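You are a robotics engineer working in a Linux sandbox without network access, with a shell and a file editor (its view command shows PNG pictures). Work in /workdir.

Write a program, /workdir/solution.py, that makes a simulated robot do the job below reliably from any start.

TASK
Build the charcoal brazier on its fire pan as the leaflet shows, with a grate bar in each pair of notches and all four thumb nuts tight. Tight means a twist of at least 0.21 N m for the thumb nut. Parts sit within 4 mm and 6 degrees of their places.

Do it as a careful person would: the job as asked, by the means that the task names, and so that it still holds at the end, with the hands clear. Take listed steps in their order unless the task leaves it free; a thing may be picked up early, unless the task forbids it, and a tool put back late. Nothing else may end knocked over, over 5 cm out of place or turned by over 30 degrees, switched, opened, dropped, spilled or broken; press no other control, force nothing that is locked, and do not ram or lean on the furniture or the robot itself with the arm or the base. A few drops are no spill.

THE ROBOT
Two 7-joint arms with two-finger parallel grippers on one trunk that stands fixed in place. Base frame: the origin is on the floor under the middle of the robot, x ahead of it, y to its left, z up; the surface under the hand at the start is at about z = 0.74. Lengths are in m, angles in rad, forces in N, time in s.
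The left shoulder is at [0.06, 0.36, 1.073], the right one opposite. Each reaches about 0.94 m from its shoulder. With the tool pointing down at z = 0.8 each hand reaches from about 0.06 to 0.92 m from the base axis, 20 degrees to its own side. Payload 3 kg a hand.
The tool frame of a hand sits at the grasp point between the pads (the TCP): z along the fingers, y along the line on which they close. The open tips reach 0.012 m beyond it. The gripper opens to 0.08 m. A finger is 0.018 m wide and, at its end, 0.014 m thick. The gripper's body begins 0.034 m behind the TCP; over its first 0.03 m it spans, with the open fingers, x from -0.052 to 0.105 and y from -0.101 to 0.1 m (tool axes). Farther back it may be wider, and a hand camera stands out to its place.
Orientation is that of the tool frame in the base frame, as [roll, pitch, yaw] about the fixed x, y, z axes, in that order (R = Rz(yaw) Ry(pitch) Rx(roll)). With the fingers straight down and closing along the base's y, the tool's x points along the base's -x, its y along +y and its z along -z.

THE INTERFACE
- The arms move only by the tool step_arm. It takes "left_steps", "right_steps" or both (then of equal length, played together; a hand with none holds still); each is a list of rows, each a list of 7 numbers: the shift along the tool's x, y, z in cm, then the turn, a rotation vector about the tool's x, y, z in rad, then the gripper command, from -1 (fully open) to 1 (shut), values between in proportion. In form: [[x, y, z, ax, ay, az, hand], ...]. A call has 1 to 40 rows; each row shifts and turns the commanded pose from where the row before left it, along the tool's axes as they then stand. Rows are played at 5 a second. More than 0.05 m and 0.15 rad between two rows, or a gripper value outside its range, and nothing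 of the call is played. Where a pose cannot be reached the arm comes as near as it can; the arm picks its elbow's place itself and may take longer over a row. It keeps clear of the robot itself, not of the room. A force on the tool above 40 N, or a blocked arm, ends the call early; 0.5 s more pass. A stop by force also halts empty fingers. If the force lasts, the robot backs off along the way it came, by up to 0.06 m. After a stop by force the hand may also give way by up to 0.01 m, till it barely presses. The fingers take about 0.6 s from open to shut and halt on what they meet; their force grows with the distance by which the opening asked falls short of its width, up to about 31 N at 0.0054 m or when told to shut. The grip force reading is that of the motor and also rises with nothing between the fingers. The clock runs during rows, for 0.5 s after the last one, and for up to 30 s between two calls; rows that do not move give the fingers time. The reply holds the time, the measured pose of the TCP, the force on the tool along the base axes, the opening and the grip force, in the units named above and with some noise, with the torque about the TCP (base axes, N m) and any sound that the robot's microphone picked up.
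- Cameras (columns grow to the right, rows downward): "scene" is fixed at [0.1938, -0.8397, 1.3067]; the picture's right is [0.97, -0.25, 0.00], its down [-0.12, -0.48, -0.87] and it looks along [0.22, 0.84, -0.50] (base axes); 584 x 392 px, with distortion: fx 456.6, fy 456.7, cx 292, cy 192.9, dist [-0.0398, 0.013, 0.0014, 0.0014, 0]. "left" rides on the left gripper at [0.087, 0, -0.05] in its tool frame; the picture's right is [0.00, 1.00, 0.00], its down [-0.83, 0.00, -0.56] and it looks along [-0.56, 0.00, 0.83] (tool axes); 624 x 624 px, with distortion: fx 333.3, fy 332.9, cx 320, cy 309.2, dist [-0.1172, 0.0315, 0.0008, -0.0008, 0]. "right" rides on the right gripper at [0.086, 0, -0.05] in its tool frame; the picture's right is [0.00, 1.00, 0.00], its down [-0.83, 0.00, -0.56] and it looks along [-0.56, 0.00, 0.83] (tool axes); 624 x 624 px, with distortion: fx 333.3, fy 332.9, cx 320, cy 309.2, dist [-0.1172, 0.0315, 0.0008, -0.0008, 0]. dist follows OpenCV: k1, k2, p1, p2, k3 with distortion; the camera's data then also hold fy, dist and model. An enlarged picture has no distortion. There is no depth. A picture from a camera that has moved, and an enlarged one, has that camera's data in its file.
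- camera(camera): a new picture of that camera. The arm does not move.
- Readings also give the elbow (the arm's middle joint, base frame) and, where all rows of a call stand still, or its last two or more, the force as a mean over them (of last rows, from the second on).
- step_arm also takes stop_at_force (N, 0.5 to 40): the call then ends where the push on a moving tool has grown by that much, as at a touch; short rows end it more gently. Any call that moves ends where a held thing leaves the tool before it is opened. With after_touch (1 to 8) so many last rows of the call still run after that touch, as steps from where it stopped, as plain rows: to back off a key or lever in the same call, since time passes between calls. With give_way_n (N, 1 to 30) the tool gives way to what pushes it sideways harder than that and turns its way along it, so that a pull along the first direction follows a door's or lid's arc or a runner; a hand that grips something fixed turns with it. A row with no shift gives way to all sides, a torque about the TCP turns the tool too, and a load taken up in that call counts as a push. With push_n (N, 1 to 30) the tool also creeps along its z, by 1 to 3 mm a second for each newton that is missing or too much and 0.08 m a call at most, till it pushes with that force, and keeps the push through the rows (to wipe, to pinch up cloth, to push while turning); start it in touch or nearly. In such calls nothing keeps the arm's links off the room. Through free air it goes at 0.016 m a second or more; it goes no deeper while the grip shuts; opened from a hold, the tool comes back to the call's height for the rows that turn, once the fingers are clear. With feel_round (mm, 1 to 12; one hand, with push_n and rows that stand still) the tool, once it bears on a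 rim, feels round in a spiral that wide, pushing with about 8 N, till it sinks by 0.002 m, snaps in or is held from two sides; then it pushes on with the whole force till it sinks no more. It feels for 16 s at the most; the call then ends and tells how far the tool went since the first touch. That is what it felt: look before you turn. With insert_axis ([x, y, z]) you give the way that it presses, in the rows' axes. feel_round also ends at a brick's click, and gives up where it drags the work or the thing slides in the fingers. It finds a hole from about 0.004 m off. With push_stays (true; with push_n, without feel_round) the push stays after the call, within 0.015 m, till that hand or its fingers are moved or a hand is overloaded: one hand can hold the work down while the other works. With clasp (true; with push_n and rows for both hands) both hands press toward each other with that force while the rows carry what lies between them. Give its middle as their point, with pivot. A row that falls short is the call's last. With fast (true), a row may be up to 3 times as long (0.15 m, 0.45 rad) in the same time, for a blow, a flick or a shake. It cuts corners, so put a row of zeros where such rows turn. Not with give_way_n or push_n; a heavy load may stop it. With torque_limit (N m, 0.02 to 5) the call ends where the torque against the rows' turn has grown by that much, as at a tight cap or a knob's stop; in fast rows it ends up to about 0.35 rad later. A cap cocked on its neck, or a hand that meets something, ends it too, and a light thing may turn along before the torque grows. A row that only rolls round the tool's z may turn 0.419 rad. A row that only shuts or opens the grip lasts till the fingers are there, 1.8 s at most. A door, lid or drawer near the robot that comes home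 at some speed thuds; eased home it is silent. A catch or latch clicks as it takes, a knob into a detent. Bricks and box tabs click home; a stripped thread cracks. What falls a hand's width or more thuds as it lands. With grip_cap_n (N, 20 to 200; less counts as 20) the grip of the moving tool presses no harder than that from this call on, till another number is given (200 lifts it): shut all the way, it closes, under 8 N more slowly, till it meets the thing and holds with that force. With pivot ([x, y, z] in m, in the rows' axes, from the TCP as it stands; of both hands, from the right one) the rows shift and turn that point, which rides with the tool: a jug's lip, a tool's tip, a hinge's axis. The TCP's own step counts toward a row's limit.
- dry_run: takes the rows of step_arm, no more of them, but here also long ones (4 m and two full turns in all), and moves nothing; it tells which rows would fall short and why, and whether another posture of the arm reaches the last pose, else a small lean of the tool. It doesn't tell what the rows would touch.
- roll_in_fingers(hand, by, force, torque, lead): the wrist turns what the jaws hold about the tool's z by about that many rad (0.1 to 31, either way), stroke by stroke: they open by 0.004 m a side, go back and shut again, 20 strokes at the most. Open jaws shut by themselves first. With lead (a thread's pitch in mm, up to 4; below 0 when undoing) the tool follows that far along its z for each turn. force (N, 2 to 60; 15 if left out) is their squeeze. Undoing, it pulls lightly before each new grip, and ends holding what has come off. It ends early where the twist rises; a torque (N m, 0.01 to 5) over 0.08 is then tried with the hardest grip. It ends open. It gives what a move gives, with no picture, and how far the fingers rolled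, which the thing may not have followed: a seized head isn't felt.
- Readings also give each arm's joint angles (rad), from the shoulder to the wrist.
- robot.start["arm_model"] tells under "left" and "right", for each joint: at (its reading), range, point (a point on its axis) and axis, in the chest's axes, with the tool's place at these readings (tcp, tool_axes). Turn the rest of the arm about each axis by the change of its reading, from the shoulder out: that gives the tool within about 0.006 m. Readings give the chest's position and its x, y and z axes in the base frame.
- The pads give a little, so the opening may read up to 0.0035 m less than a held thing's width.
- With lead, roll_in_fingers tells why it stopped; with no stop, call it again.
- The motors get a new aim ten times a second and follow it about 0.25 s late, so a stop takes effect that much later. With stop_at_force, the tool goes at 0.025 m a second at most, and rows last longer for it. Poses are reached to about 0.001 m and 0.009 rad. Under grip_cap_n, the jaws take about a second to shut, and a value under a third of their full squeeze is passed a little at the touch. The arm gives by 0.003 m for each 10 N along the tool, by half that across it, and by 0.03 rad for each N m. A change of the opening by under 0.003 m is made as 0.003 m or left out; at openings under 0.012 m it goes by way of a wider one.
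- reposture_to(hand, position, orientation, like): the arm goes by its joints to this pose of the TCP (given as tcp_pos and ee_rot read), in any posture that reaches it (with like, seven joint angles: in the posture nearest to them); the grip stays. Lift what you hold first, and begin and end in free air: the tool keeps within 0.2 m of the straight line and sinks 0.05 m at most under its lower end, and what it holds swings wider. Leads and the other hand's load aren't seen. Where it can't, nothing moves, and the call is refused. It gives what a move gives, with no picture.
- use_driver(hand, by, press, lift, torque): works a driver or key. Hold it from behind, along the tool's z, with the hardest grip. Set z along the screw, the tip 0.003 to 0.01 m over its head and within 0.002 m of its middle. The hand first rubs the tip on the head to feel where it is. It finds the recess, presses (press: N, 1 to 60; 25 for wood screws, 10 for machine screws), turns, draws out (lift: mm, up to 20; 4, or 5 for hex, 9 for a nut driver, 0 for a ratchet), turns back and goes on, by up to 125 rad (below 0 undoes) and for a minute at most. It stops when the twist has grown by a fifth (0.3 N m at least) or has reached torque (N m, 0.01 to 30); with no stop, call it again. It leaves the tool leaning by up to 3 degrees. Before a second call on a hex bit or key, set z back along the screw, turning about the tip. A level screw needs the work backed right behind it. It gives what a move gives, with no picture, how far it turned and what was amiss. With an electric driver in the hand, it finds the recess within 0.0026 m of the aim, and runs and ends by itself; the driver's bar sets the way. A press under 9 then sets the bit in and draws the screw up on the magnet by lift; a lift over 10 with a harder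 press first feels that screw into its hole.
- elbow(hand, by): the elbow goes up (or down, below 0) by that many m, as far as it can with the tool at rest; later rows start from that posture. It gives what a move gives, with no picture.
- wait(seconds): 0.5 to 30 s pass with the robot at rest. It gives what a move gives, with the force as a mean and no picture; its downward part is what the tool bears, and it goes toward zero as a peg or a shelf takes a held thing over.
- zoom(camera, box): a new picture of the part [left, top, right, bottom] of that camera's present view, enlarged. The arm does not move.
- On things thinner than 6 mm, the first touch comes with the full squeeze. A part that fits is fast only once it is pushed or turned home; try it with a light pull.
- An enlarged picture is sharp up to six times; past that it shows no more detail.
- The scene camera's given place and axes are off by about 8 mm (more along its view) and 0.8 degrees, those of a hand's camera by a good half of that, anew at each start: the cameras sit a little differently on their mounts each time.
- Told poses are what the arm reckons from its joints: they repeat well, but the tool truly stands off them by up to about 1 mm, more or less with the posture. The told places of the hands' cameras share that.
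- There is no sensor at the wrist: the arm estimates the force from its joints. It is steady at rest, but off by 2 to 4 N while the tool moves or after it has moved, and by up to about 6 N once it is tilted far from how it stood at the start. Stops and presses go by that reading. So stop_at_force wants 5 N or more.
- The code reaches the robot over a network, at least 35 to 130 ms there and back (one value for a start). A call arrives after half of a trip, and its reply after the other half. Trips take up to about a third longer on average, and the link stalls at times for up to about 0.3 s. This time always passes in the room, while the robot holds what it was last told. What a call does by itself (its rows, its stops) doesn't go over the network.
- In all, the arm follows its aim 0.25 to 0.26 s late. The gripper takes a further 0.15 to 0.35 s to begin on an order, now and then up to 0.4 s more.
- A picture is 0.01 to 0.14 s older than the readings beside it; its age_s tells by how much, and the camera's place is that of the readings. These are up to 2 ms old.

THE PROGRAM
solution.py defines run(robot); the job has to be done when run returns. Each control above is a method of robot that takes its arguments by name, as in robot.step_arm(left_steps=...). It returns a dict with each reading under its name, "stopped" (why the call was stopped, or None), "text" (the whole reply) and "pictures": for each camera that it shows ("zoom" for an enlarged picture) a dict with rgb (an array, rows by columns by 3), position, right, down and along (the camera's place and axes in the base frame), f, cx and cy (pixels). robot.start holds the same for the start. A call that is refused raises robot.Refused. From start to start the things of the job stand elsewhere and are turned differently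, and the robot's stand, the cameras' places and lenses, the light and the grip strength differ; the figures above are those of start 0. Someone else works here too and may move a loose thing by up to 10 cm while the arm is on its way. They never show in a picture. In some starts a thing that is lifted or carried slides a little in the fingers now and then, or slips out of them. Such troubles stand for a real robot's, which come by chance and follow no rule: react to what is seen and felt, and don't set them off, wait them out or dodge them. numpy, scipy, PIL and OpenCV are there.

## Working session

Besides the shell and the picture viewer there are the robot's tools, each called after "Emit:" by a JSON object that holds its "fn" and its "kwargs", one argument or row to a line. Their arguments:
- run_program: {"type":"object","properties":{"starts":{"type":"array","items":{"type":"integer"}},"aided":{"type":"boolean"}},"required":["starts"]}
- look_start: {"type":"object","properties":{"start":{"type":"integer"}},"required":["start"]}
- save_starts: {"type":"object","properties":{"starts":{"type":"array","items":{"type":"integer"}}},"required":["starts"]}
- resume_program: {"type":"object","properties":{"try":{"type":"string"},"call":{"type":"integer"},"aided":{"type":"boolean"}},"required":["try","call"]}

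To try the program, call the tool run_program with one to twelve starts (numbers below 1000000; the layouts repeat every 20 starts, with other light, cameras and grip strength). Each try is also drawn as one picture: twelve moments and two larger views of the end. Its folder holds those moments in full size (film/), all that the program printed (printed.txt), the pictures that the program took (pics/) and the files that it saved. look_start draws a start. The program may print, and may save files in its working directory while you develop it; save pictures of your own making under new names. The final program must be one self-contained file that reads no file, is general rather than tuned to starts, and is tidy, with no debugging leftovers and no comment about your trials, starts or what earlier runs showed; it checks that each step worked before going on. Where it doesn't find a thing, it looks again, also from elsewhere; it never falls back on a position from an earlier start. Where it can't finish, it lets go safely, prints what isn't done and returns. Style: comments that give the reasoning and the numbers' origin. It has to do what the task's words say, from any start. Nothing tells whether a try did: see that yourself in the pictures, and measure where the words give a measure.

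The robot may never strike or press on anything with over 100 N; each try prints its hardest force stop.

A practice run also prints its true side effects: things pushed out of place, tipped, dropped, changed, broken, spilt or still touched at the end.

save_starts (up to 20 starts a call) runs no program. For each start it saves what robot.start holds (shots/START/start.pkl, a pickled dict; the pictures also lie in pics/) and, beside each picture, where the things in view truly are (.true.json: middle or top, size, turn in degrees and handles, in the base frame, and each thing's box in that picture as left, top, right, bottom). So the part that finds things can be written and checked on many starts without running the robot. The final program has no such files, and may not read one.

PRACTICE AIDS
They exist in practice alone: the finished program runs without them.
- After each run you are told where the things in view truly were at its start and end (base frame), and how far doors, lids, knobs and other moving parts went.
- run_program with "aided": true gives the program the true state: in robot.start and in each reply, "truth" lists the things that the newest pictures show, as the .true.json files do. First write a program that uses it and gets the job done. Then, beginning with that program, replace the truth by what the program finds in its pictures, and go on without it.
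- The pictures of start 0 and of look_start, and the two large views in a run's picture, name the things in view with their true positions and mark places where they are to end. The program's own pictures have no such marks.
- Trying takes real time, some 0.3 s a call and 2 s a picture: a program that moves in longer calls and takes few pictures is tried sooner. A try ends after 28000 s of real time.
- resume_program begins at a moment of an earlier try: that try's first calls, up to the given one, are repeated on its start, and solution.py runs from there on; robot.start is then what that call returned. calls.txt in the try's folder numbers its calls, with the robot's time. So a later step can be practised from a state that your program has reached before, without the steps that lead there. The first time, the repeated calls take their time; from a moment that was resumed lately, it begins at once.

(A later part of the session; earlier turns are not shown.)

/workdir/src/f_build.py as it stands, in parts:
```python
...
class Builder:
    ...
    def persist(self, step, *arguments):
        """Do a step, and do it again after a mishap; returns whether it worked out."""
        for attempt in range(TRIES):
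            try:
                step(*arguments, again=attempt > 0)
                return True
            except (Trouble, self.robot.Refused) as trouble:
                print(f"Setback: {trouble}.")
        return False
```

```bash
cd /workdir; for s in 501 502 509 513; do echo "== $s"; grep -h "PRINT\|INJECT\|CAND\|HELD\| drag \|ODD\|shunt [TF][ra]\|stand_up [TF][ra]\|true in hand\|drop failed" runs/045_start$s/dbg.txt | grep -v " dry " | sed 's/  */ /g; s/array//g; s/Setback: //; s/ [0-9]*s$//' | cut -c1-130 | uniq -f1 | head -32; done
```

```text
== 501
[149] INJECT grate bar [355.4 423.3 800. 59.3 0. 0. ]
[189] CAND [('grate bar', ([361.7, 419.4, 757.6, 56.6, 1.4, 0. ]))]
[206] shunt True grate bar [361.1 419.9 757.6 56.5 1.4 0. ]
[218] true in hand [34.8 0.6 -8.9] tilt 90
[220] HELD [35. -0.8 -8. 0.1 0. 0. ]
[240] INJECT grate bar [617.5 71.5 800. 109.6 0. 0. ]
[280] CAND [('grate bar', ([621.9, 67.4, 748. , 109.1, 0. , 0. ]))]
[288] PRINT the left hand met something on its way down.
[326] CAND [('grate bar', ([620.8, 59.1, 754.6, 110.6, -3.5, -0. ]))]
[338] true in hand [34.8 0.4 -6.4] tilt 90
[340] HELD [35.3 0.2 -7.5 -0.2 0. 0. ]
[362] INJECT post [673.4 330.4 815. 162.5 31.5 0. ]
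[402] CAND [('fallen post', ([619.5, 319. , 753. , -1. , 0. , 0. ]))]
[402] shunt False fallen post [619.5 319. 753. -1. 0. 0. ]
[402] shunt False fallen post [619.5 319. 753. 179. 0. 0. ]
[413] PRINT the left hand met something on its way down.
[451] CAND [('fallen post', ([619.2, 319.3, 753. , -1.1, 0. , 0. ]))]
[451] shunt False fallen post [619.2 319.3 753. -1.1 0. 0. ]
[451] shunt False fallen post [619.2 319.3 753. 178.9 0. 0. ]
[462] PRINT the left hand met something on its way down.
[500] CAND [('fallen post', ([619.1, 319.2, 753. , -1.2, 0. , 0. ]))]
[500] shunt False fallen post [619.1 319.2 753. -1.2 0. 0. ]
[500] shunt False fallen post [619.1 319.2 753. 178.8 0. 0. ]
[511] PRINT the left hand met something on its way down.
[550] PRINT END [(' bar', True), (' bar', True), ('post', False)]
== 502
[149] INJECT grate bar [351.1 277.9 800. 63.2 0. 0. ]
[157] ODD grate bar [0.327, 0.287, 0.755] -119.0 101
[189] CAND []
[189] PRINT no grate bar was found that can be taken.
[225] CAND []
[225] PRINT no grate bar was found that can be taken.
[261] CAND []
[261] PRINT no grate bar was found that can be taken.
[310] INJECT top rail [413.3 355.8 800. 46.2 0. 0. ]
[318] ODD grate bar [0.313, 0.292, 0.752] -116.0 101
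[350] CAND [('top rail', ([409.1, 353.8, 758.9, 55.8, -1.2, -0. ]))]
[362] true in hand [ 13.7 0.2 -10. ] tilt 1
[364] HELD [ 13.5 0.7 -11. 0.1 0. 0. ]
[386] INJECT post [402.5 277.6 815. 21.9 31.5 -0. ]
[426] CAND [('fallen post', ([477.1, 252.3, 753. , 81.5, 0. , 0. ]))]
[426] shunt False fallen post [477.1 252.3 753. 81.5 0. 0. ]
[426] shunt False fallen post [477.1 252.3 753. -98.5 0. 0. ]
[445] shunt True fallen post [477.8 252.3 753. -98.5 0. 0. ]
[445] stand_up True [477.8 252.3 753. -98.5 0. 0. ]
[464] shunt True fallen post [490.2 456.3 753. -45.2 0. 0. ]
[464] stand_up True [490.2 456.3 753. -45.2 0. 0. ]
[478] true in hand [ -0.9 0.5 -39.7] tilt 180
[479] HELD [ 0.2 0.3 -39.7 0.2 -0.2 0.7]
[487] PRINT END [(' bar', False), ('rail', True), ('post', True)]
== 509
[146] INJECT grate bar [450. 348.1 800. 40.5 0. 0. ]
[187] CAND [('grate bar', ([459.4, 339.8, 757. , 41.8, 0. , 0. ]))]
[201] true in hand [36.4 0.1 -6.4] tilt 90
[203] HELD [34.9 0.7 -6.4 0.1 0. 0. ]
[223] INJECT grate bar [423.4 336.4 800. 60.7 0. 0. ]
[263] CAND [('grate bar', ([342.3, 14.9, 771. , 90. , 0. , 0. ]))]
[272] PRINT the grate bar is no longer where it was.
[310] CAND [('grate bar', ([343.1, 16. , 771. , 90.6, 0. , 0. ]))]
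[321] PRINT the grate bar did not come between the fingers.
[359] CAND []
[359] PRINT no grate bar was found that can be taken.
[410] INJECT post [ 531.5 345.6 815. -164.8 31.5 0. ]
[418] ODD grooved post [0.5, 0.392, 0.766] -116.0 74
[450] CAND [('fallen post', ([498.4, 392.9, 764.8, 153.8, -6.6, 0.1]))]
[472] shunt True fallen post [500.8 392.8 764.8 152.7 -6.6 0.1]
[472] stand_up True [500.8 392.8 764.8 152.7 -6.6 0.1]
[488] true in hand [ 1. -0.8 -40.3] tilt 1
[489] HELD [ -0. 0.1 -39.3 -0. 0.1 -0.8]
[497] PRINT END [(' bar', True), (' bar', False), ('post', True)]
== 513
[148] INJECT grate bar [ 533.2 -106.2 800. 132.9 0. 0. ]
[156] ODD grate bar [0.54, -0.1, 0.772] -53.0 17
[188] CAND []
[188] PRINT no grate bar was found that can be taken.
[224] CAND []
[224] PRINT no grate bar was found that can be taken.
[260] CAND []
[260] PRINT no grate bar was found that can be taken.
[311] INJECT top rail [448. 312.2 800. 44.2 0. 0. ]
[319] ODD top rail [0.45, 0.31, 0.752] 47.0 5
[351] CAND []
[351] PRINT no top rail was found that can be taken.
[387] CAND []
[387] PRINT no top rail was found that can be taken.
[423] CAND []
[423] PRINT no top rail was found that can be taken.
[476] INJECT post [ 475.3 311.1 815. -170.1 31.5 0. ]
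[516] CAND [('fallen post', ([480.7, 236.4, 753. , 81.9, 0. , 0. ]))]
[516] shunt False fallen post [480.7 236.4 753. 81.9 0. 0. ]
[516] shunt False fallen post [480.7 236.4 753. -98.1 0. 0. ]
[516] stand_up False [480.7 236.4 753. -98.1 0. 0. ]
[554] drag True [481.5 236.4 753. -98. 0. 0. ]
[568] true in hand [ 0.3 0.1 -40.2] tilt 0
[569] HELD [ -0.5 -0.4 -41.4 -0.5 -0.1 0. ]
[577] PRINT END [(' bar', False), ('rail', False), ('post', True)]
```

```bash
cd /workdir && ls src && wc -l src/*.py && cat build.sh && grep -n "def could_lie" -A48 src/*.py | cut -c1-170
```

```text
a_base.py
b_vision.py
c_arm.py
d_find.py
e_bench.py
f_build.py
y_run.py
z_dev.py
z_exp.py
z_foot.py
z_inj.py
z_reach.py
z_run1.py
z_run2.py
z_slant.py
z_test.py
   307 src/a_base.py
   216 src/b_vision.py
   260 src/c_arm.py
    99 src/d_find.py
   152 src/e_bench.py
   913 src/f_build.py
    15 src/y_run.py
   152 src/z_dev.py
    42 src/z_exp.py
    17 src/z_foot.py
    40 src/z_inj.py
    41 src/z_reach.py
    10 src/z_run1.py
    10 src/z_run2.py
    61 src/z_slant.py
    47 src/z_test.py
  2382 total
#!/bin/bash
cd /workdir; cat src/[a-y]_*.py $1 > solution.py; python3 -c "import ast;ast.parse(open('solution.py').read())"; wc -l solution.py
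src/e_bench.py:76:    def could_lie(self, thing):
src/e_bench.py-77-        """Whether a thing that is not flat on the table rests on something and is not a known part over again."""
src/e_bench.py-78-        others = self.things(but=self.leaflet)  # what is seen on the leaflet is only print
src/e_bench.py-79-        if any(other.shape.kind is thing.shape.kind and apart(other.T, thing.T)[0] < 0.02 for other in others):
src/e_bench.py-80-            return False
src/e_bench.py-81-        # Between the walls, shadows pass for parts; a true one there would be out of reach anyway.
src/e_bench.py-82-        if not self.slots and box_distance(apply(inv(self.pan.T), thing.at), box(110, 130, (0, 60))) < 0:
src/e_bench.py-83-            return False
src/e_bench.py-84-        # A long part may itself hide the nut that props it up.
src/e_bench.py-85-        propped = thing.shape in LONG_PARTS and -4 * MM < cloud([thing])[:, 2].min() - TABLE_Z < 15 * MM
src/e_bench.py-86-        return (thing.raised or thing.shape is POST) and (propped or any(thing.touches(other, 3 * MM) for other in others))
src/e_bench.py-87-
src/e_bench.py-88-    def is_buried(self, part):
src/e_bench.py-89-        return any(other.at[2] > part.at[2] and other.raised and other.touches(part, 4 * MM) for other in self.loose)
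src/e_bench.py-90-
src/e_bench.py-91-    def note_built(self, part, origin):
src/e_bench.py-92-        self.built.append(part)
src/e_bench.py-93-        if part.shape in (WIND, SIDE):
src/e_bench.py-94-            emptied = min(self.slots, key=lambda slot: apart(self.rack.T @ slot[1], origin)[0])
src/e_bench.py-95-            self.slots = [slot for slot in self.slots if slot is not emptied]
src/e_bench.py-96-
src/e_bench.py-97-    def find_pan(self, views):
src/e_bench.py-98-        """Find the pan to within some 5 mm; returns whether it was seen. Bare, it shows by its rim. Once parts
src/e_bench.py-99-        hide that, it is sought together with them near its last place."""
src/e_bench.py-100-        if self.built:
src/e_bench.py-101-            whole = group("brazier", [(PAN, np.eye(4))] + [(part.shape, part.T) for part in self.built], np.pi)
src/e_bench.py-102-            # One wide search would be so coarse as to take one grate bar for the next.
src/e_bench.py-103-            T, mark = max((fit(views, whole, self.pan.T @ pose(x, y), [0.025, 0.025, 0, 0, 0, 0.25], step=2 * MM)
src/e_bench.py-104-                           for x, y in itertools.product(np.arange(-2, 3) * 0.04, repeat=2)), key=lambda match: match[1])
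src/e_bench.py-105-        else:
src/e_bench.py-106-            plan = Plan(views, TABLE_Z + 31 * MM, (0.15, -0.3), (0.8, 0.5), 3 * MM)
src/e_bench.py-107-            x, y, yaw = plan.matches(PAN.edges, np.radians(np.arange(-90, 90, 2)), 1, (0.05, 0.05))[0]
src/e_bench.py-108-            T, mark = fit(views, PAN, pose(x, y, TABLE_Z, yaw), [6 * MM, 6 * MM, 15 * MM, 0, 0, 0.03], step=2 * MM)
src/e_bench.py-109-        if mark > FAINT:
src/e_bench.py-110-            self.pan = Thing(PAN, pose(T[0, 3], T[1, 3], TABLE_Z, yaw_of(T)))
src/e_bench.py-111-        return mark > FAINT
src/e_bench.py-112-
src/e_bench.py-113-    def find_plates(self, views):
src/e_bench.py-114-        """The plates that are still in the rack. Full, it shows by their edges; emptier, only faintly and by its
src/e_bench.py-115-        slots, so then it is sought near its last place, from which it can have been moved by 0.1 m."""
src/e_bench.py-116-        screens, stack = self.brazier(), group("rack", [(RACK, np.eye(4))] + self.slots, 2 * np.pi)
src/e_bench.py-117-        racks = [rack for shape in (stack, RACK) for _, rack in search(views, shape, TABLE_Z, screens)[:2]]
src/e_bench.py-118-        if self.rack:
src/e_bench.py-119-            racks = [self.rack] + [rack for rack in racks if apart(rack.T, self.rack.T)[0] < 0.12]
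src/e_bench.py-120-        T, mark = max((fit(views, stack, rack.T @ turn, [5 * MM, 5 * MM, 0, 0, 0, 0.05], screens, step=1.5 * MM)
src/e_bench.py-121-                       for rack in racks for turn in turns(RACK)), key=lambda match: match[1], default=(None, 0))
src/e_bench.py-122-        if mark < FAINT / (2 if self.rack else 1):
src/e_bench.py-123-            return []
src/e_bench.py-124-        self.rack = Thing(RACK, T)
```

```bash
cd /workdir && cat src/d_find.py src/e_bench.py && cat tmp/s5.py tmp/sv.py
```

```text
# ---------------------------------------------------------------- finding things

BENCH = (0.15, -0.68), (0.92, 0.75)  # the part of the table that the arms can work on
SEEN = 0.5  # true parts score 0.6 to 0.9, chance matches up to 0.4
FAINT = 0.35  # the same limit for large outlines, which chance matches far worse


def tint_error(views, thing):
    """How far the colour along a thing's middle line is from its kind's."""
    points = apply(thing.T, np.linspace(-0.8, 0.8, 30)[:, None] * [thing.shape.half[0], 0, 0])
    colours = [sample(view.rgb, view.project(points)[None])[0][view.shows(points)] for view in views]
    colours = np.log(np.vstack(colours) + 5.0)
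    if len(colours) == 0:
        return 0.0
    return np.linalg.norm(np.median(colours[:, [0, 2]] - colours[:, [1]], axis=0) - thing.shape.tint)


def search(views, shape, height, screens, area=BENCH, aslant=False):
    """The likeliest places, with their scores, of a thing whose frame is at that height.
    Its top outline proposes places, a fit of all its edges judges them."""
    edges = moved(shape.edges, pose(z=height))
    level = edges[np.abs(edges[:, 5]) < 0.1]
    top = np.median(level[level[:, 2] > level[:, 2].max() - 3.5 * MM, 2])
    outline = level[np.abs(level[:, 2] - top) < MM]
    half = np.abs(outline[:, :2]).max(axis=0)
    pixel = 1.5 * MM if half.max() < 0.06 else 2 * MM
    turn = 1.3 * pixel / half.max()
    yaws = np.arange(0, shape.period, turn) if shape.period else [0]
    freedoms = [[max(2 * MM, half[0] / 15), 2 * MM, 0, 0, 0, turn if shape.period else 0]]
    # Five freedoms at once would take minutes, so those of a slanted thing are sought in turn.
    if aslant and shape is POST:  # it may lean by 25 degrees any way
        freedoms += [[0, 0, 0, 0.45, 0.45, 0], [MM, MM, 2 * MM, 0.05, 0.05, 0.1]]
    elif aslant:  # one end may lie as high as the pan's rim
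        across = np.array([0, 5 * MM, 7 * MM, 0, 16 * MM / half[0], 2 * turn])
        freedoms = [across, [half[0] / 2, 0, 0, 0, 0, 0], across / 4]
    found = []
    # There are four of a kind at the most; three times as many proposals allow for chance matches.
    for x, y, yaw in Plan(views, top, *area, pixel).matches(outline, yaws, 13, np.maximum(half / 2, 4 * MM)):
        T = pose(x, y, height, yaw)
        for freedom in freedoms:
            T, mark = fit(views, shape, T, freedom, screens, T @ pose(z=top - height), (2 if aslant else 1.5) * MM)
        thing = Thing(shape, T)
        if shape.tint is not None:
            # Sun and sky shift a tint by up to 0.15; a shadow on the yellow table is 0.3 off grey.
            mark -= max(0, tint_error(views, thing) - 0.15)
        if not any(screen.touches(thing, -3 * MM) for screen in screens):
            found.append((mark, thing))
    kept = []
    for mark, thing in sorted(found, key=lambda pair: -pair[0]):
        if not any(thing.touches(other, 2 * MM) for _, other in kept):
            kept.append((mark, thing))
    return kept


def search_wheel(views, ground, screens):
    """A nut that stands on its rim somewhere on that stretch of the table, or None. Its shiny rim shows
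    few edges, so it is sought by its colour: brass has about half as much blue for its green as the table."""
    height = TABLE_Z + WHEEL.half[2]
    points = np.dstack(np.broadcast_arrays(*np.meshgrid(*[np.arange(low, high, 3 * MM) for low, high in ground.T]), height))
    total, count = np.zeros(points.shape[:2]), np.zeros(points.shape[:2])
    for view in views:
        colour = np.log(sample(view.rgb, view.project(points)) + 10.0)
        seen, yellow = view.shows(points, screens), colour[..., 1] - colour[..., 2]
        if seen.any():
            total += seen * (yellow - np.median(yellow[seen]))
            count += seen
    # The mean over three cells and over the views, of which one alone counts half.
    brass = cv2.blur(total / np.maximum(count, 2), (3, 3))
    brass[np.min([thing.distance(points) for thing in screens], axis=0) < 4 * MM] = 0
    if brass.max() < 0.45:  # such a nut scores some 0.65, the leaflet's print up to 0.4
        return None
    middle = points.reshape(-1, 3)[brass.argmax()]
    T, _ = max((fit(views, WHEEL, pose(*middle, yaw), [8 * MM, 8 * MM, 0, 0, 0, 0.4], screens, step=1.5 * MM)
                for yaw in np.arange(8) * np.pi / 4), key=lambda match: match[1])
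    return Thing(WHEEL, T)


def fit_held(views, shape, T, slide):
    """Fit a part in the fingers, given its expected pose in the hand's frame. The fingers centre it
    across to within the calibration's 1.5 mm; along them it may have slid or pivoted by slide."""
    hand = views[0].hand
    T = hand @ T
    if shape.end is None:
        T, _ = fit(views, shape, T, [slide, 1.5 * MM, slide, 0, 0, 0], about=hand, step=0.6 * MM)
        if slide > 3 * MM:
            T, _ = fit(views, shape, T, [slide, 0, slide, 0, slide / 0.04, 0], about=hand, step=0.6 * MM)
        freedom = [MM / 4, MM / 4, MM / 4, 0.005, 0.005, 0.005 if shape.period else 0]
        T, mark = fit(views, shape, T, freedom, about=hand, step=0.5 * MM)
        return inv(hand) @ T, mark
    # The long edges of the top tell all but the place along them. The end under the camera tells
    # that, and is fitted by itself so as not to be outvoted.
    lengthwise = shape.edges[np.abs(shape.edges[:, 3]) > 0.999]
    ridge = shape.with_edges(lengthwise[np.isclose(lengthwise[:, 2], np.median(lengthwise[lengthwise[:, 2] > 0, 2]))])
    T, _ = fit(views, ridge, T, [0, 1.5 * MM, slide, 0, 0, 0.01], about=hand, step=0.4 * MM)
    T, side_mark = fit(views, ridge, T, [0, MM / 4, slide, 0, slide / 0.05, 0.003], about=hand, step=0.3 * MM)
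    T, end_mark = fit(views, shape.with_edges(shape.end), T, [slide + 2 * MM, 0, 0, 0, 0, 0], step=0.3 * MM)
    return inv(hand) @ T, min(side_mark, end_mark)


# Fallen posts are sought last, since a bar or a rail with its shadow can pass for one.
LOOSE = POST, RAIL, BAR, NUT, UPTURNED, FALLEN
# How else a dropped part may come to rest, as (shape, how much higher than on the table, whether aslant): propped up
# by a flat part or the pan's rim; level on a flat part, the pan or the rack, the walls or a rail; or leaning.
MISHAPS = ([(shape, level * MM, True) for level in (7, 15) for shape in LONG_PARTS]
           + [(shape, level * MM, False) for level in (9, 23, 108.5, 122) for shape in LOOSE] + [(POST, 0, True)])


def cloud(things):
    return np.vstack([np.zeros((0, 3))] + [apply(thing.T, thing.shape.skin) for thing in things])


def room(boxes, T, points):
    """The least distance between boxes at a pose and a cloud of points, up to 40 mm."""
    points = apply(inv(T), points)
    near = points[box_distance(points, np.array([np.min(boxes, axis=(0, 1)), np.max(boxes, axis=(0, 1))])) < 0.04]
    return min(box_distance(near, bounds).min(initial=0.04) for bounds in boxes)


class Bench:
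    """What is known to stand where."""

    def __init__(self):
        self.pan = self.leaflet = self.rack = None
        self.loose = []
        self.built = []  # with their poses in the pan's frame
        self.slots = list(SLOTS)  # those whose plate is not built in yet
        self.misses = []  # each reach that was in vain: the arm, the hand's pose and where the part was thought to be
        self.forgiven = 0  # so many of the first of them count against their own pose only
        self.ground = np.zeros((0, 2))  # two corners of the stretch of table on which things were seen to stand

    def brazier(self, finished=False):
        parts = PLACES if finished else self.built
        return [self.pan] + studs_of(self.pan) + [Thing(part.shape, self.pan.T @ part.T) for part in parts]

    def fixtures(self, finished=False):
        return (self.brazier(finished) if self.pan else []) + list(filter(None, (self.leaflet, self.rack)))

    def things(self, but=None, finished=False):
        return self.fixtures(finished) + [thing for thing in self.loose if thing is not but]

    def obstacles(self, part):
        """What could be in the way of a hand at a part: all else that stands higher than its underside."""
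        points = cloud(self.things(but=part))
        return points[points[:, 2] > cloud([part])[:, 2].min() + 2 * MM]

    def missing(self, kind):
        """How many parts of a kind are neither built in nor found."""
        return sum(place.shape is kind for place in PLACES) - sum(part.shape.kind is kind for part in self.built + self.loose)

    def misses_at(self, thing):
        return sum(np.linalg.norm(thing.at - at) < 0.02 for _, _, at in self.misses)

    def doubt(self, arm, T):
        """How often an arm has reached in vain with its wrist there; it counts twice if the hand was turned alike.
        What a folded arm reaches depends on the way it came, so one miss speaks against all such poses."""
        gaps = [apart(T @ WRIST, hand @ WRIST) for who, hand, _ in self.misses if who is arm]
        count = sum(1 + (angle < 0.2) for distance, angle in gaps if distance < 0.015)
        if not arm.fold(T):
            return count
        return 2 * count + 3 * any(who is arm and arm.fold(hand) for who, hand, _ in self.misses[self.forgiven:])

    def forgive(self):
        """When no way is left, what has failed before may yet be the only one: first the poses like it, then itself."""
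        if self.forgiven == len(self.misses):
            self.misses.clear()
        self.forgiven = len(self.misses)

    def bears(self, thing):
        """Whether the table is known to reach under the middle half of a thing, so that it cannot fall off."""
        points = apply(thing.T, thing.shape.skin / 2)[:, :2]
        return np.all((points > self.ground[0] - 0.01) & (points < self.ground[1] + 0.01))

    def could_lie(self, thing):
        """Whether a thing that is not flat on the table rests on something and is not a known part over again."""
        others = self.things(but=self.leaflet)  # what is seen on the leaflet is only print
        if any(other.shape.kind is thing.shape.kind and apart(other.T, thing.T)[0] < 0.02 for other in others):
            return False
        # Between the walls, shadows pass for parts; a true one there would be out of reach anyway.
        if not self.slots and box_distance(apply(inv(self.pan.T), thing.at), box(110, 130, (0, 60))) < 0:
            return False
        # A long part may itself hide the nut that props it up.
        propped = thing.shape in LONG_PARTS and -4 * MM < cloud([thing])[:, 2].min() - TABLE_Z < 15 * MM
        return (thing.raised or thing.shape is POST) and (propped or any(thing.touches(other, 3 * MM) for other in others))

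    def is_buried(self, part):
        return any(other.at[2] > part.at[2] and other.raised and other.touches(part, 4 * MM) for other in self.loose)

    def note_built(self, part, origin):
        self.built.append(part)
        if part.shape in (WIND, SIDE):
            emptied = min(self.slots, key=lambda slot: apart(self.rack.T @ slot[1], origin)[0])
            self.slots = [slot for slot in self.slots if slot is not emptied]

    def find_pan(self, views):
        """Find the pan to within some 5 mm; returns whether it was seen. Bare, it shows by its rim. Once parts
        hide that, it is sought together with them near its last place."""
        if self.built:
            whole = group("brazier", [(PAN, np.eye(4))] + [(part.shape, part.T) for part in self.built], np.pi)
            # One wide search would be so coarse as to take one grate bar for the next.
            T, mark = max((fit(views, whole, self.pan.T @ pose(x, y), [0.025, 0.025, 0, 0, 0, 0.25], step=2 * MM)
                           for x, y in itertools.product(np.arange(-2, 3) * 0.04, repeat=2)), key=lambda match: match[1])
        else:
            plan = Plan(views, TABLE_Z + 31 * MM, (0.15, -0.3), (0.8, 0.5), 3 * MM)
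            x, y, yaw = plan.matches(PAN.edges, np.radians(np.arange(-90, 90, 2)), 1, (0.05, 0.05))[0]
            T, mark = fit(views, PAN, pose(x, y, TABLE_Z, yaw), [6 * MM, 6 * MM, 15 * MM, 0, 0, 0.03], step=2 * MM)
        if mark > FAINT:
            self.pan = Thing(PAN, pose(T[0, 3], T[1, 3], TABLE_Z, yaw_of(T)))
        return mark > FAINT

    def find_plates(self, views):
        """The plates that are still in the rack. Full, it shows by their edges; emptier, only faintly and by its
        slots, so then it is sought near its last place, from which it can have been moved by 0.1 m."""
        screens, stack = self.brazier(), group("rack", [(RACK, np.eye(4))] + self.slots, 2 * np.pi)
        racks = [rack for shape in (stack, RACK) for _, rack in search(views, shape, TABLE_Z, screens)[:2]]
        if self.rack:
            racks = [self.rack] + [rack for rack in racks if apart(rack.T, self.rack.T)[0] < 0.12]
        T, mark = max((fit(views, stack, rack.T @ turn, [5 * MM, 5 * MM, 0, 0, 0, 0.05], screens, step=1.5 * MM)
                       for rack in racks for turn in turns(RACK)), key=lambda match: match[1], default=(None, 0))
        if mark < FAINT / (2 if self.rack else 1):
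            return []
        self.rack = Thing(RACK, T)
        return [Thing(shape, T @ slot) for shape, slot in self.slots]

    def adopt(self, matches):
        """Count the good ones of these matches among the loose parts, as far as parts of their kind are missing."""
        for mark, thing in matches:
            # A weak match that was reached for in vain was a chance one.
            if self.missing(thing.shape.kind) and mark > SEEN + 0.05 * min(self.misses_at(thing), 3):
                self.loose.append(thing)

    def update(self, views):
        """Find everything but the pan in pictures of the whole table."""
        # The leaflet is read from the robot's side, so it stands somewhere behind the pan.
        foot = pose(self.pan.at[0] + 0.25, self.pan.at[1], TABLE_Z)
        T, mark = fit(views, LEAFLET, foot @ LEAFLET_STANCE, [0.12, 0.22, 0, 0, 0, 0.4], about=foot, step=3 * MM)
        if mark > FAINT:
            self.leaflet = Thing(LEAFLET, T)
        self.loose = self.find_plates(views) if self.slots else []
        for shape in LOOSE:
            if self.missing(shape.kind):
                self.adopt(search(views, shape, TABLE_Z + shape.half[2], self.things()))
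        points = np.vstack([self.ground, cloud(self.loose + [self.pan])[:, :2]])
        self.ground = np.array([points.min(axis=0), points.max(axis=0)])
        for shape, level, aslant in MISHAPS:
            if self.missing(shape.kind):
                matches = search(views, shape, TABLE_Z + level + shape.half[2], self.things(), self.ground, aslant)
                self.adopt(match for match in matches if self.could_lie(match[1]))
        if self.missing(NUT):
            self.loose += filter(None, [search_wheel(views, self.ground + [[-0.06], [0.06]], self.things())])
from sv import *
import sys
C=eval(sys.argv[2])
for run,call in C[int(sys.argv[1])::2]:
    run='044_start%d'%run
    u=updates(run); call=min(u,key=lambda c:abs(c-call)); V,e=survey(run,call); t0=time.time()
    cks=sorted(int(f[2:-4]) for f in os.listdir(f'runs/{run}') if f.startswith('ck'))
    e.ground=pickle.load(open(f'runs/{run}/ck{cks[0]}.pkl','rb'))['ground']
    e.update(V)
    print(run,call,f'{time.time()-t0:.0f}s',[(t.shape.name[:7],*p6(t.T)[:(5 if t.raised else 2)].round().astype(int).tolist()) for t in e.loose if t.shape not in PLATES],flush=True)
    pickle.dump([(t.shape.name,t.T) for t in e.loose+[e.pan]],open(f'tmp/loose_{run[-3:]}_{call}.pkl','wb'))
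import sys,os,json,re,time,numpy as np
sys.path.insert(0,'/workdir'); sys.path.insert(0,'/workdir/tmp')
from dev import *
import dev
from pics import pics
def callpics(run):
    calls=[l.split() for l in open(f'runs/{run}/calls.txt')]
    cams=[c for c in calls if c[-1] in('camera','zoom')]; fs=[f for f in pics(run) if not f.startswith('000_')]
    return [(int(c[0]),c[-1],f) for c,f in zip(cams,fs)]
def survey(run,call):
    cks=sorted(int(f[2:-4]) for f in os.listdir(f'runs/{run}') if f.startswith('ck'))
    e,errs=loadck(run,max(c for c in cks if c<=call))
    # the latest pan
    for l in open(f'runs/{run}/dbg.txt'):
        m=re.match(r'\[(\d+)\] measure_pan \[\s*(\S+)\s+(\S+)\s+([^\]\s]+)',l)
        if m and int(m[1])<=call: e.pan.T=pose(float(m[2])/1e3,float(m[3])/1e3,TABLE_Z,np.radians(float(m[4])))
    P=[p for p in callpics(run) if call-32<p[0]<=call]
    while any(p[1]=='zoom' for p in P): P=P[1:]
    return [picview(run,f,errs[0 if 'left' in f else 1]) for c,k,f in P],e
def updates(run): return [int(m[1]) for m in (re.match(r'\[(\d+)\] update',l) for l in open(f'runs/{run}/dbg.txt')) if m]
def crops(views,at,half,out,things=(),n=4,sz=300):
    ims=[]
    for v in sorted(views,key=lambda v:np.linalg.norm(v.eye-at)):
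        if v.shows(np.array(at)):
            u,w=v.project(np.array(at)).astype(int); h=int(half*v.scale(np.array(at)))
            im=cv2.copyMakeBorder(draw(v,things),h,h,h,h,cv2.BORDER_CONSTANT); ims.append(im[w:w+2*h,u:u+2*h])
    ims=(ims+[np.zeros((9,9,3),np.uint8)]*n)[:n]
    if out: mont(ims,n,sz,out)
    return ims
```

```bash
cd /workdir && cat src/a_base.py
```

```text
"""Build the charcoal brazier on its fire pan, in the order of the leaflet.

The hand cameras are first calibrated on the pan's four studs. Each part is then found by
matching its edges, gripped where the hand has room, measured in the fingers, lowered into
its place under a force limit, and looked at again before the next one is fetched.

Lengths are in m, angles in rad. A pose is a 4 x 4 matrix. A part's frame lies in its middle,
x along it and z up. The hand's frame is the tool's, turned over so that z points to the wrist.
"""
import copy
import itertools

import cv2
import numpy as np
from scipy.optimize import least_squares
from scipy.spatial.transform import Rotation

MM = 0.001
TABLE_Z = 0.74


class Trouble(Exception):
    """A step did not work out; the text says how."""


# ---------------------------------------------------------------- geometry

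def pose(x=0.0, y=0.0, z=0.0, yaw=0.0, tilt=0.0, lean=0.0):
    """Turned by yaw about z, then by tilt about the new y, then by lean about the new x."""
    T = np.eye(4)
    T[:3, :3] = Rotation.from_euler("ZYX", [yaw, tilt, lean]).as_matrix()
    T[:3, 3] = x, y, z
    return T


def angles(T):
    return Rotation.from_matrix(T[:3, :3]).as_euler("ZYX")


def yaw_of(T):
    return np.arctan2(T[1, 0], T[0, 0])


def wrap(angle, period=2 * np.pi):
    return (angle + period / 2) % period - period / 2


def inv(T):
    return np.linalg.inv(T)


def apply(T, points):
    return np.asarray(points) @ T[:3, :3].T + T[:3, 3]


def shift(T, offset):
    """The pose moved along the base axes."""
    return pose(*offset) @ T


def nudge(step):
    """The pose (or stack of poses) for [shift, rotation vector]."""
    step = np.asarray(step, float)
    T = np.zeros(step.shape[:-1] + (4, 4))
    T[..., :3, :3] = Rotation.from_rotvec(step[..., 3:]).as_matrix()
    T[..., :3, 3], T[..., 3, 3] = step[..., :3], 1
    return T


def apart(A, B):
    """Distance and angle between two poses."""
    return np.linalg.norm(A[:3, 3] - B[:3, 3]), Rotation.from_matrix(A[:3, :3].T @ B[:3, :3]).magnitude()


def box(x, y, z):
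    """Lower and upper corner, from ranges in mm; one number stands for plus and minus it."""
    return np.array([(-r, r) if np.isscalar(r) else sorted(r) for r in (x, y, z)], float).T * MM


def box_distance(points, bounds):
    """Signed distance of points from a box."""
    out = np.maximum(bounds[0] - points, points - bounds[1])
    return np.linalg.norm(np.maximum(out, 0), axis=-1) + np.minimum(out.max(axis=-1), 0)


def box_hides(points, eye, bounds):
    """Which points the box hides from the eye. It is shrunk so as to spare its own surface."""
    ray = eye - points
    ray = np.where(np.abs(ray) < 1e-9, 1e-9, ray)
    a, b = (bounds[0] + 0.2 * MM - points) / ray, (bounds[1] - 0.2 * MM - points) / ray
    return np.maximum(np.minimum(a, b).max(axis=-1), 0) < np.minimum(np.maximum(a, b).min(axis=-1), 1)


def box_skin(bounds, gap=6 * MM):
    """Points all over the surface of a box."""
    axes = [np.linspace(lo, hi, int((hi - lo) / gap) + 2) for lo, hi in bounds.T]
    grid = np.stack(np.meshgrid(*axes), -1).reshape(-1, 3)
    return grid[box_distance(grid, bounds) > -1e-9]


# ---------------------------------------------------------------- the parts' shapes

def line(corners, gap, closed=True):
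    """Samples [point, tangent] along a polyline given in mm."""
    corners = np.array(corners, float)
    rows = []
    for a, b in zip(corners, np.roll(corners, -1, 0) if closed else corners[1:]):
        length = np.linalg.norm(b - a)
        count = max(1, round(length / gap))
        rows += [np.r_[(a + (b - a) * (i + 0.5) / count) * MM, (b - a) / length] for i in range(count)]
    return np.array(rows)


def ring(radius, z, count, x=0.0):
    """Samples [point, tangent] round a level circle given in mm."""
    t = np.linspace(0, 2 * np.pi, count, endpoint=False)
    return np.c_[(x + radius * np.cos(t)) * MM, radius * np.sin(t) * MM, np.full(count, z * MM),
                 -np.sin(t), np.cos(t), np.zeros(count)]


def oblong(x0, x1, y, z, gap):
    return line([(x0, -y, z), (x1, -y, z), (x1, y, z), (x0, y, z)], gap)


def box_edges(x0, x1, y, z, gap):
    uprights = [line([(u, v, -z), (u, v, z)], gap, False) for u in (x0, x1) for v in (-y, y)]
    return np.vstack([oblong(x0, x1, y, z, gap), oblong(x0, x1, y, -z, gap)] + uprights)


class Shape:
    """What is known of a kind of thing: its sharp edges, its bulk as boxes, and the turn about
    z after which it looks the same. A round thing has a drum (radius and height of its foot,
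    then of its top, in mm), whose outline depends on where it is seen from. The tint (log of red
    and of blue over green) is given where edges alone could be taken for a shadow's. seen is the
    score that a close look has to reach. A long part has the edges of its end at -x listed apart.
    For a part that lies another way up, kind is its upright shape."""

    def __init__(self, name, edges, boxes, period, drum=None, tint=None, seen=0.45, end=None):
        self.name, self.edges, self.boxes = name, np.vstack(edges), boxes
        self.period, self.drum, self.tint, self.seen = period, drum, tint, seen
        self.kind, self.end = self, end and np.vstack(end)
        self.half = np.abs(boxes).max(axis=(0, 1))
        self.skin = np.vstack([box_skin(b) for b in boxes])
        if drum:
            self.skin = self.skin[np.hypot(*self.skin[:, :2].T) < 1.15 * drum[0] * MM]

    def with_edges(self, edges):
        other = copy.copy(self)
        other.edges = edges
        return other

    def seen_from(self, eye):
        """The edge samples that the thing does not itself hide from an eye in its own frame."""
        if self.drum:
            radius, bottom, top_radius, top = self.drum
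            side = np.array([-eye[1], eye[0]]) / np.hypot(*eye[:2])
            foot = ring(radius, bottom, 32)
            flanks = [line([(*u * radius, bottom), (*u * top_radius, top)], 2.5, False) for u in (side, -side)]
            return np.vstack([self.edges, foot[foot[:, :2] @ eye[:2] > (radius * MM) ** 2]] + flanks)
        hidden = np.any([box_hides(self.edges[:, :3], eye, b) for b in self.boxes], axis=0)
        return self.edges[~hidden]


def moved(edges, T):
    return np.c_[apply(T, edges[:, :3]), edges[:, 3:] @ T[:3, :3].T]


def post_shape():
    """26 mm square, 90 mm tall, bore 9 mm. Each face has a groove 6 mm deep and 3.7 mm wide,
    which flares to 7 mm at both ends."""
    face = [line([(13, -13, 45), (13, -3.5, 45), (7, -3.5, 45), (7, 3.5, 45), (13, 3.5, 45), (13, 13, 45)], 2, False),
            line([(13, -13, 45), (13, -13, -45), (13, -1.85, -45), (13, -1.85, 41)], 6, False),
            line([(13, 13, -45), (13, 1.85, -45), (13, 1.85, 41)], 6, False)]
    faces = [moved(np.vstack(face), pose(yaw=i * np.pi / 2)) for i in range(4)]
    return Shape("post", faces + [ring(4.5, 45, 16)], [box(13, 13, 45)], np.pi / 2)


def plate_shape(name, half, notches=(), vents=()):
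    """2.5 mm sheet, 86 mm tall, corners cut by 3 mm. Notches are 11 mm wide and 10.5 mm deep and
    flare by 2 mm; vents are 8 mm wide."""
    top = [(-half, 40), (3 - half, 43)]
    for x in notches:
        top += [(x - 7.5, 43), (x - 5.5, 40), (x - 5.5, 32.5), (x + 5.5, 32.5), (x + 5.5, 40), (x + 7.5, 43)]
    top += [(half - 3, 43), (half, 40)]
    outline = top + [(half, -40), (half - 3, -43), (3 - half, -43), (-half, -40)]
    edges = [line([(x, y, z) for x, z in outline], 4) for y in (-1.25, 1.25)]
    edges += [line([(x, -1.25, z), (x, 1.25, z)], 0.8, False) for x, z in top]
    edges += [line([(x + u, y, -17), (x + u, y, 17)], 11, False) for x in vents for u in (-4, 4) for y in (-1.25, 1.25)]
    ends = [3 - half] + [x + u for x in notches for u in (-7.5, 7.5)] + [half - 3]
    teeth = [box(span, 1.25, (32, 43)) for span in zip(ends[::2], ends[1::2])]
    end = [line([(8 - half, y, 43), (3 - half, y, 43), (-half, y, 40)], 0.7, False) for y in (-1.25, 1.25)]
    end += [line([(-half, -1.25, 40), (-half, 1.25, 40)], 0.2, False)]
    # Crosswise samples beyond the end count against any place where the long edges go on.
    end += [line([(-half - x, y - 0.1, 40), (-half - x, y + 0.1, 40)], 1, False) for x in range(2, 7) for y in (-1.25, 1.25)]
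    return Shape(name, edges, [box(half, 1.25, (-43, 32.5))] + teeth, np.pi, seen=0.27, end=end)


# All sizes were measured in pictures of the parts, rectified with a calibrated camera.
NOTCHES = (-60, -20, 20, 60)
POST = post_shape()
WIND = plate_shape("vented wind plate", 107, vents=range(-72, 73, 24))
SIDE = plate_shape("notched side plate", 87, notches=NOTCHES)
BAR = Shape("grate bar", [box_edges(-118, 118, 5, 5, 6), box_edges(-124, -118, 8, 8, 3), box_edges(118, 124, 8, 8, 3)],
            [box(118, 5, 5), box((-124, -118), 8, 8), box((118, 124), 8, 8)], np.pi, tint=(0, 0),
            end=[oblong(-124, -118, 8, 8, 1)])
RAIL = Shape("top rail", [box_edges(-108, 108, 13, 4, 5), ring(4.7, 4, 16, -95), ring(4.7, 4, 16, 95)],
             [box(108, 13, 4)], np.pi, tint=(-0.5, -0.27), end=[ring(4.7, 4, 40, -95)])
# A nut's knurled head is a cone, which hides the collar that it stands on.
NUT = Shape("thumb nut", [ring(12.9, 7, 40), ring(4.3, 7, 24)], [box(14, 14, 7)], 0, drum=(13.8, -2.3, 12.9, 7))
UPTURNED = Shape("upturned nut", [ring(13, 3.2, 40), ring(8, 7, 28), ring(5.2, 7, 16)], NUT.boxes, 0, drum=(12.9, -7, 13, 3.2))
# A stud's frame lies in its tip: a flat of 6 mm, chamfered to 8 mm, then the bright thread.
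STUD = Shape("stud", [ring(3, 0, 40), ring(4, -1, 16)], [box(4, 4, (-114, 0))], 0, drum=(4, -14, 4, -1))
# The pan's frame lies on the table under its middle, y along its longer side.
PAN = Shape("fire pan", [oblong(-114, 114, 134, 31, 6)], [box(114, 134, (0, 24))]
            + [box((s * 110, s * 114), 134, (0, 31)) for s in (-1, 1)]
            + [box(114, (s * 130, s * 134), (0, 31)) for s in (-1, 1)], np.pi)
STUD_XY = np.array([(-95, -115), (-95, 115), (95, -115), (95, 115)]) * MM
STUD_TOP = 138 * MM
PAN_FLOOR = 24 * MM
# The rack's frame lies on the table too; its four slots are 4 mm wide, 45 mm apart and end 8 mm above it.
SLOTS = [(shape, pose(0, y * MM, 51 * MM)) for shape, y in ((SIDE, -67.5), (SIDE, -22.5), (WIND, 22.5), (WIND, 67.5))]
RACK = Shape("rack", [oblong(-70, 70, 85.5, 22, 6)] + [moved(oblong(-70, 70, 2, 22, 6), pose(0, T[1, 3])) for _, T in SLOTS],
             [box(70, 85.5, (0, 22))], np.pi)
PLATE_FOOT = pose(z=-36 * MM)  # the point of a plate that lies in the middle of its slot
# The leaflet is an A3 card that stands on its long edge, 55 degrees steep.
LEAFLET = Shape("leaflet", [oblong(-148.5, 148.5, 210, 0, 12)], [box(148.5, 210, (-2, 0))], 2 * np.pi)
LEAFLET_STANCE = pose(tilt=np.radians(-55)) @ pose(0.1485)


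def group(name, members, period):
    """One shape made of several, each given with its pose."""
    boxes = [np.sort(apply(T, bounds), axis=0) for shape, T in members for bounds in shape.boxes]
    return Shape(name, [moved(shape.edges, T) for shape, T in members], boxes, period)


class Wheel(Shape):
    """A nut that stands on its rim, its collar toward -x. From one side it looks like
    an upright nut, from the other like an upturned one."""

    def seen_from(self, eye):
        shape, T = (NUT, TOPPLED) if eye[0] > 0 else (UPTURNED, inv(TOPPLED))
        return moved(shape.seen_from(apply(inv(T), eye)), T)


TOPPLED = pose(tilt=np.pi / 2)
FALLEN = group("fallen post", [(POST, TOPPLED)], np.pi)
WHEEL = Wheel("nut on its rim", [moved(NUT.edges, TOPPLED)], [box(7, 13.5, 13.5)], 2 * np.pi, seen=0.15)
FALLEN.kind, UPTURNED.kind, WHEEL.kind = POST, NUT, NUT
PLATES, LONG_PARTS, LYING_NUTS = (WIND, SIDE), (RAIL, BAR, FALLEN), (NUT, UPTURNED)


class Thing:
    """A shape at a pose in the base frame."""

    def __init__(self, shape, T):
        self.shape, self.T = shape, T

    @property
    def at(self):
        return self.T[:3, 3]

    @property
    def raised(self):
        """Whether it lies clearly higher than it would on the table."""
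        return self.at[2] > TABLE_Z + self.shape.half[2] + 3 * MM

    def hides(self, points, eye):
        back = inv(self.T)
        points, eye = apply(back, points), apply(back, eye)
        return np.any([box_hides(points, eye, b) for b in self.shape.boxes], axis=0)

    def distance(self, points):
        points = apply(inv(self.T), points)
        return np.min([box_distance(points, b) for b in self.shape.boxes], axis=0)

    def touches(self, other, margin):
        return self.distance(apply(other.T, other.shape.skin)).min() < margin


# The places of the parts in the pan's frame, in the leaflet's order. A bar lies 10.5 mm deep in its
# notches, a rail on the 90 mm posts, a nut on the 8 mm rail.
PLACES = [Thing(shape, pose(x, y, PAN_FLOOR + z * MM, yaw)) for shape, spots, z, yaw in (
    (POST, STUD_XY[[3, 1, 2, 0]], 45, 0),
    (WIND, [(95 * MM, 0), (-95 * MM, 0)], 43, np.pi / 2),
    (SIDE, [(0, 115 * MM), (0, -115 * MM)], 43, 0),
    (BAR, [(x * MM, 0) for x in NOTCHES[::-1]], 80.5, np.pi / 2),
    (RAIL, [(0, -115 * MM), (0, 115 * MM)], 94, 0),
    (NUT, STUD_XY[[1, 3, 2, 0]], 105, 0)) for x, y in spots]


def turns(shape):
    """The turns about z after which a part looks the same; for a round one, a choice of them."""
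    return [pose(yaw=yaw) for yaw in np.arange(0, 2 * np.pi - 1e-6, shape.period or np.pi / 8)]


def studs_of(pan):
    return [Thing(STUD, pan.T @ pose(x, y, STUD_TOP)) for x, y in STUD_XY]


def hand_boxes(opening):
    """The hand in its own frame, after the robot's description: the fingers (which thicken
    toward their roots), the body, a box on its back, the camera and the wrist."""
    inner = opening / MM / 2
    fingers = [box(width, (s * inner, s * (inner + thick)), z) for s in (-1, 1)
               for width, thick, z in ((9, 14, (-12, 8)), (10, 21, (8, 20)), (11, 27, (20, 34)))]
    return fingers + [box(31, 102, (34, 135)), box((31, 52), 20, (34, 75)), box((-106, -31), 16, (39, 105)),
                      box(52, 52, (85, 260))]
```

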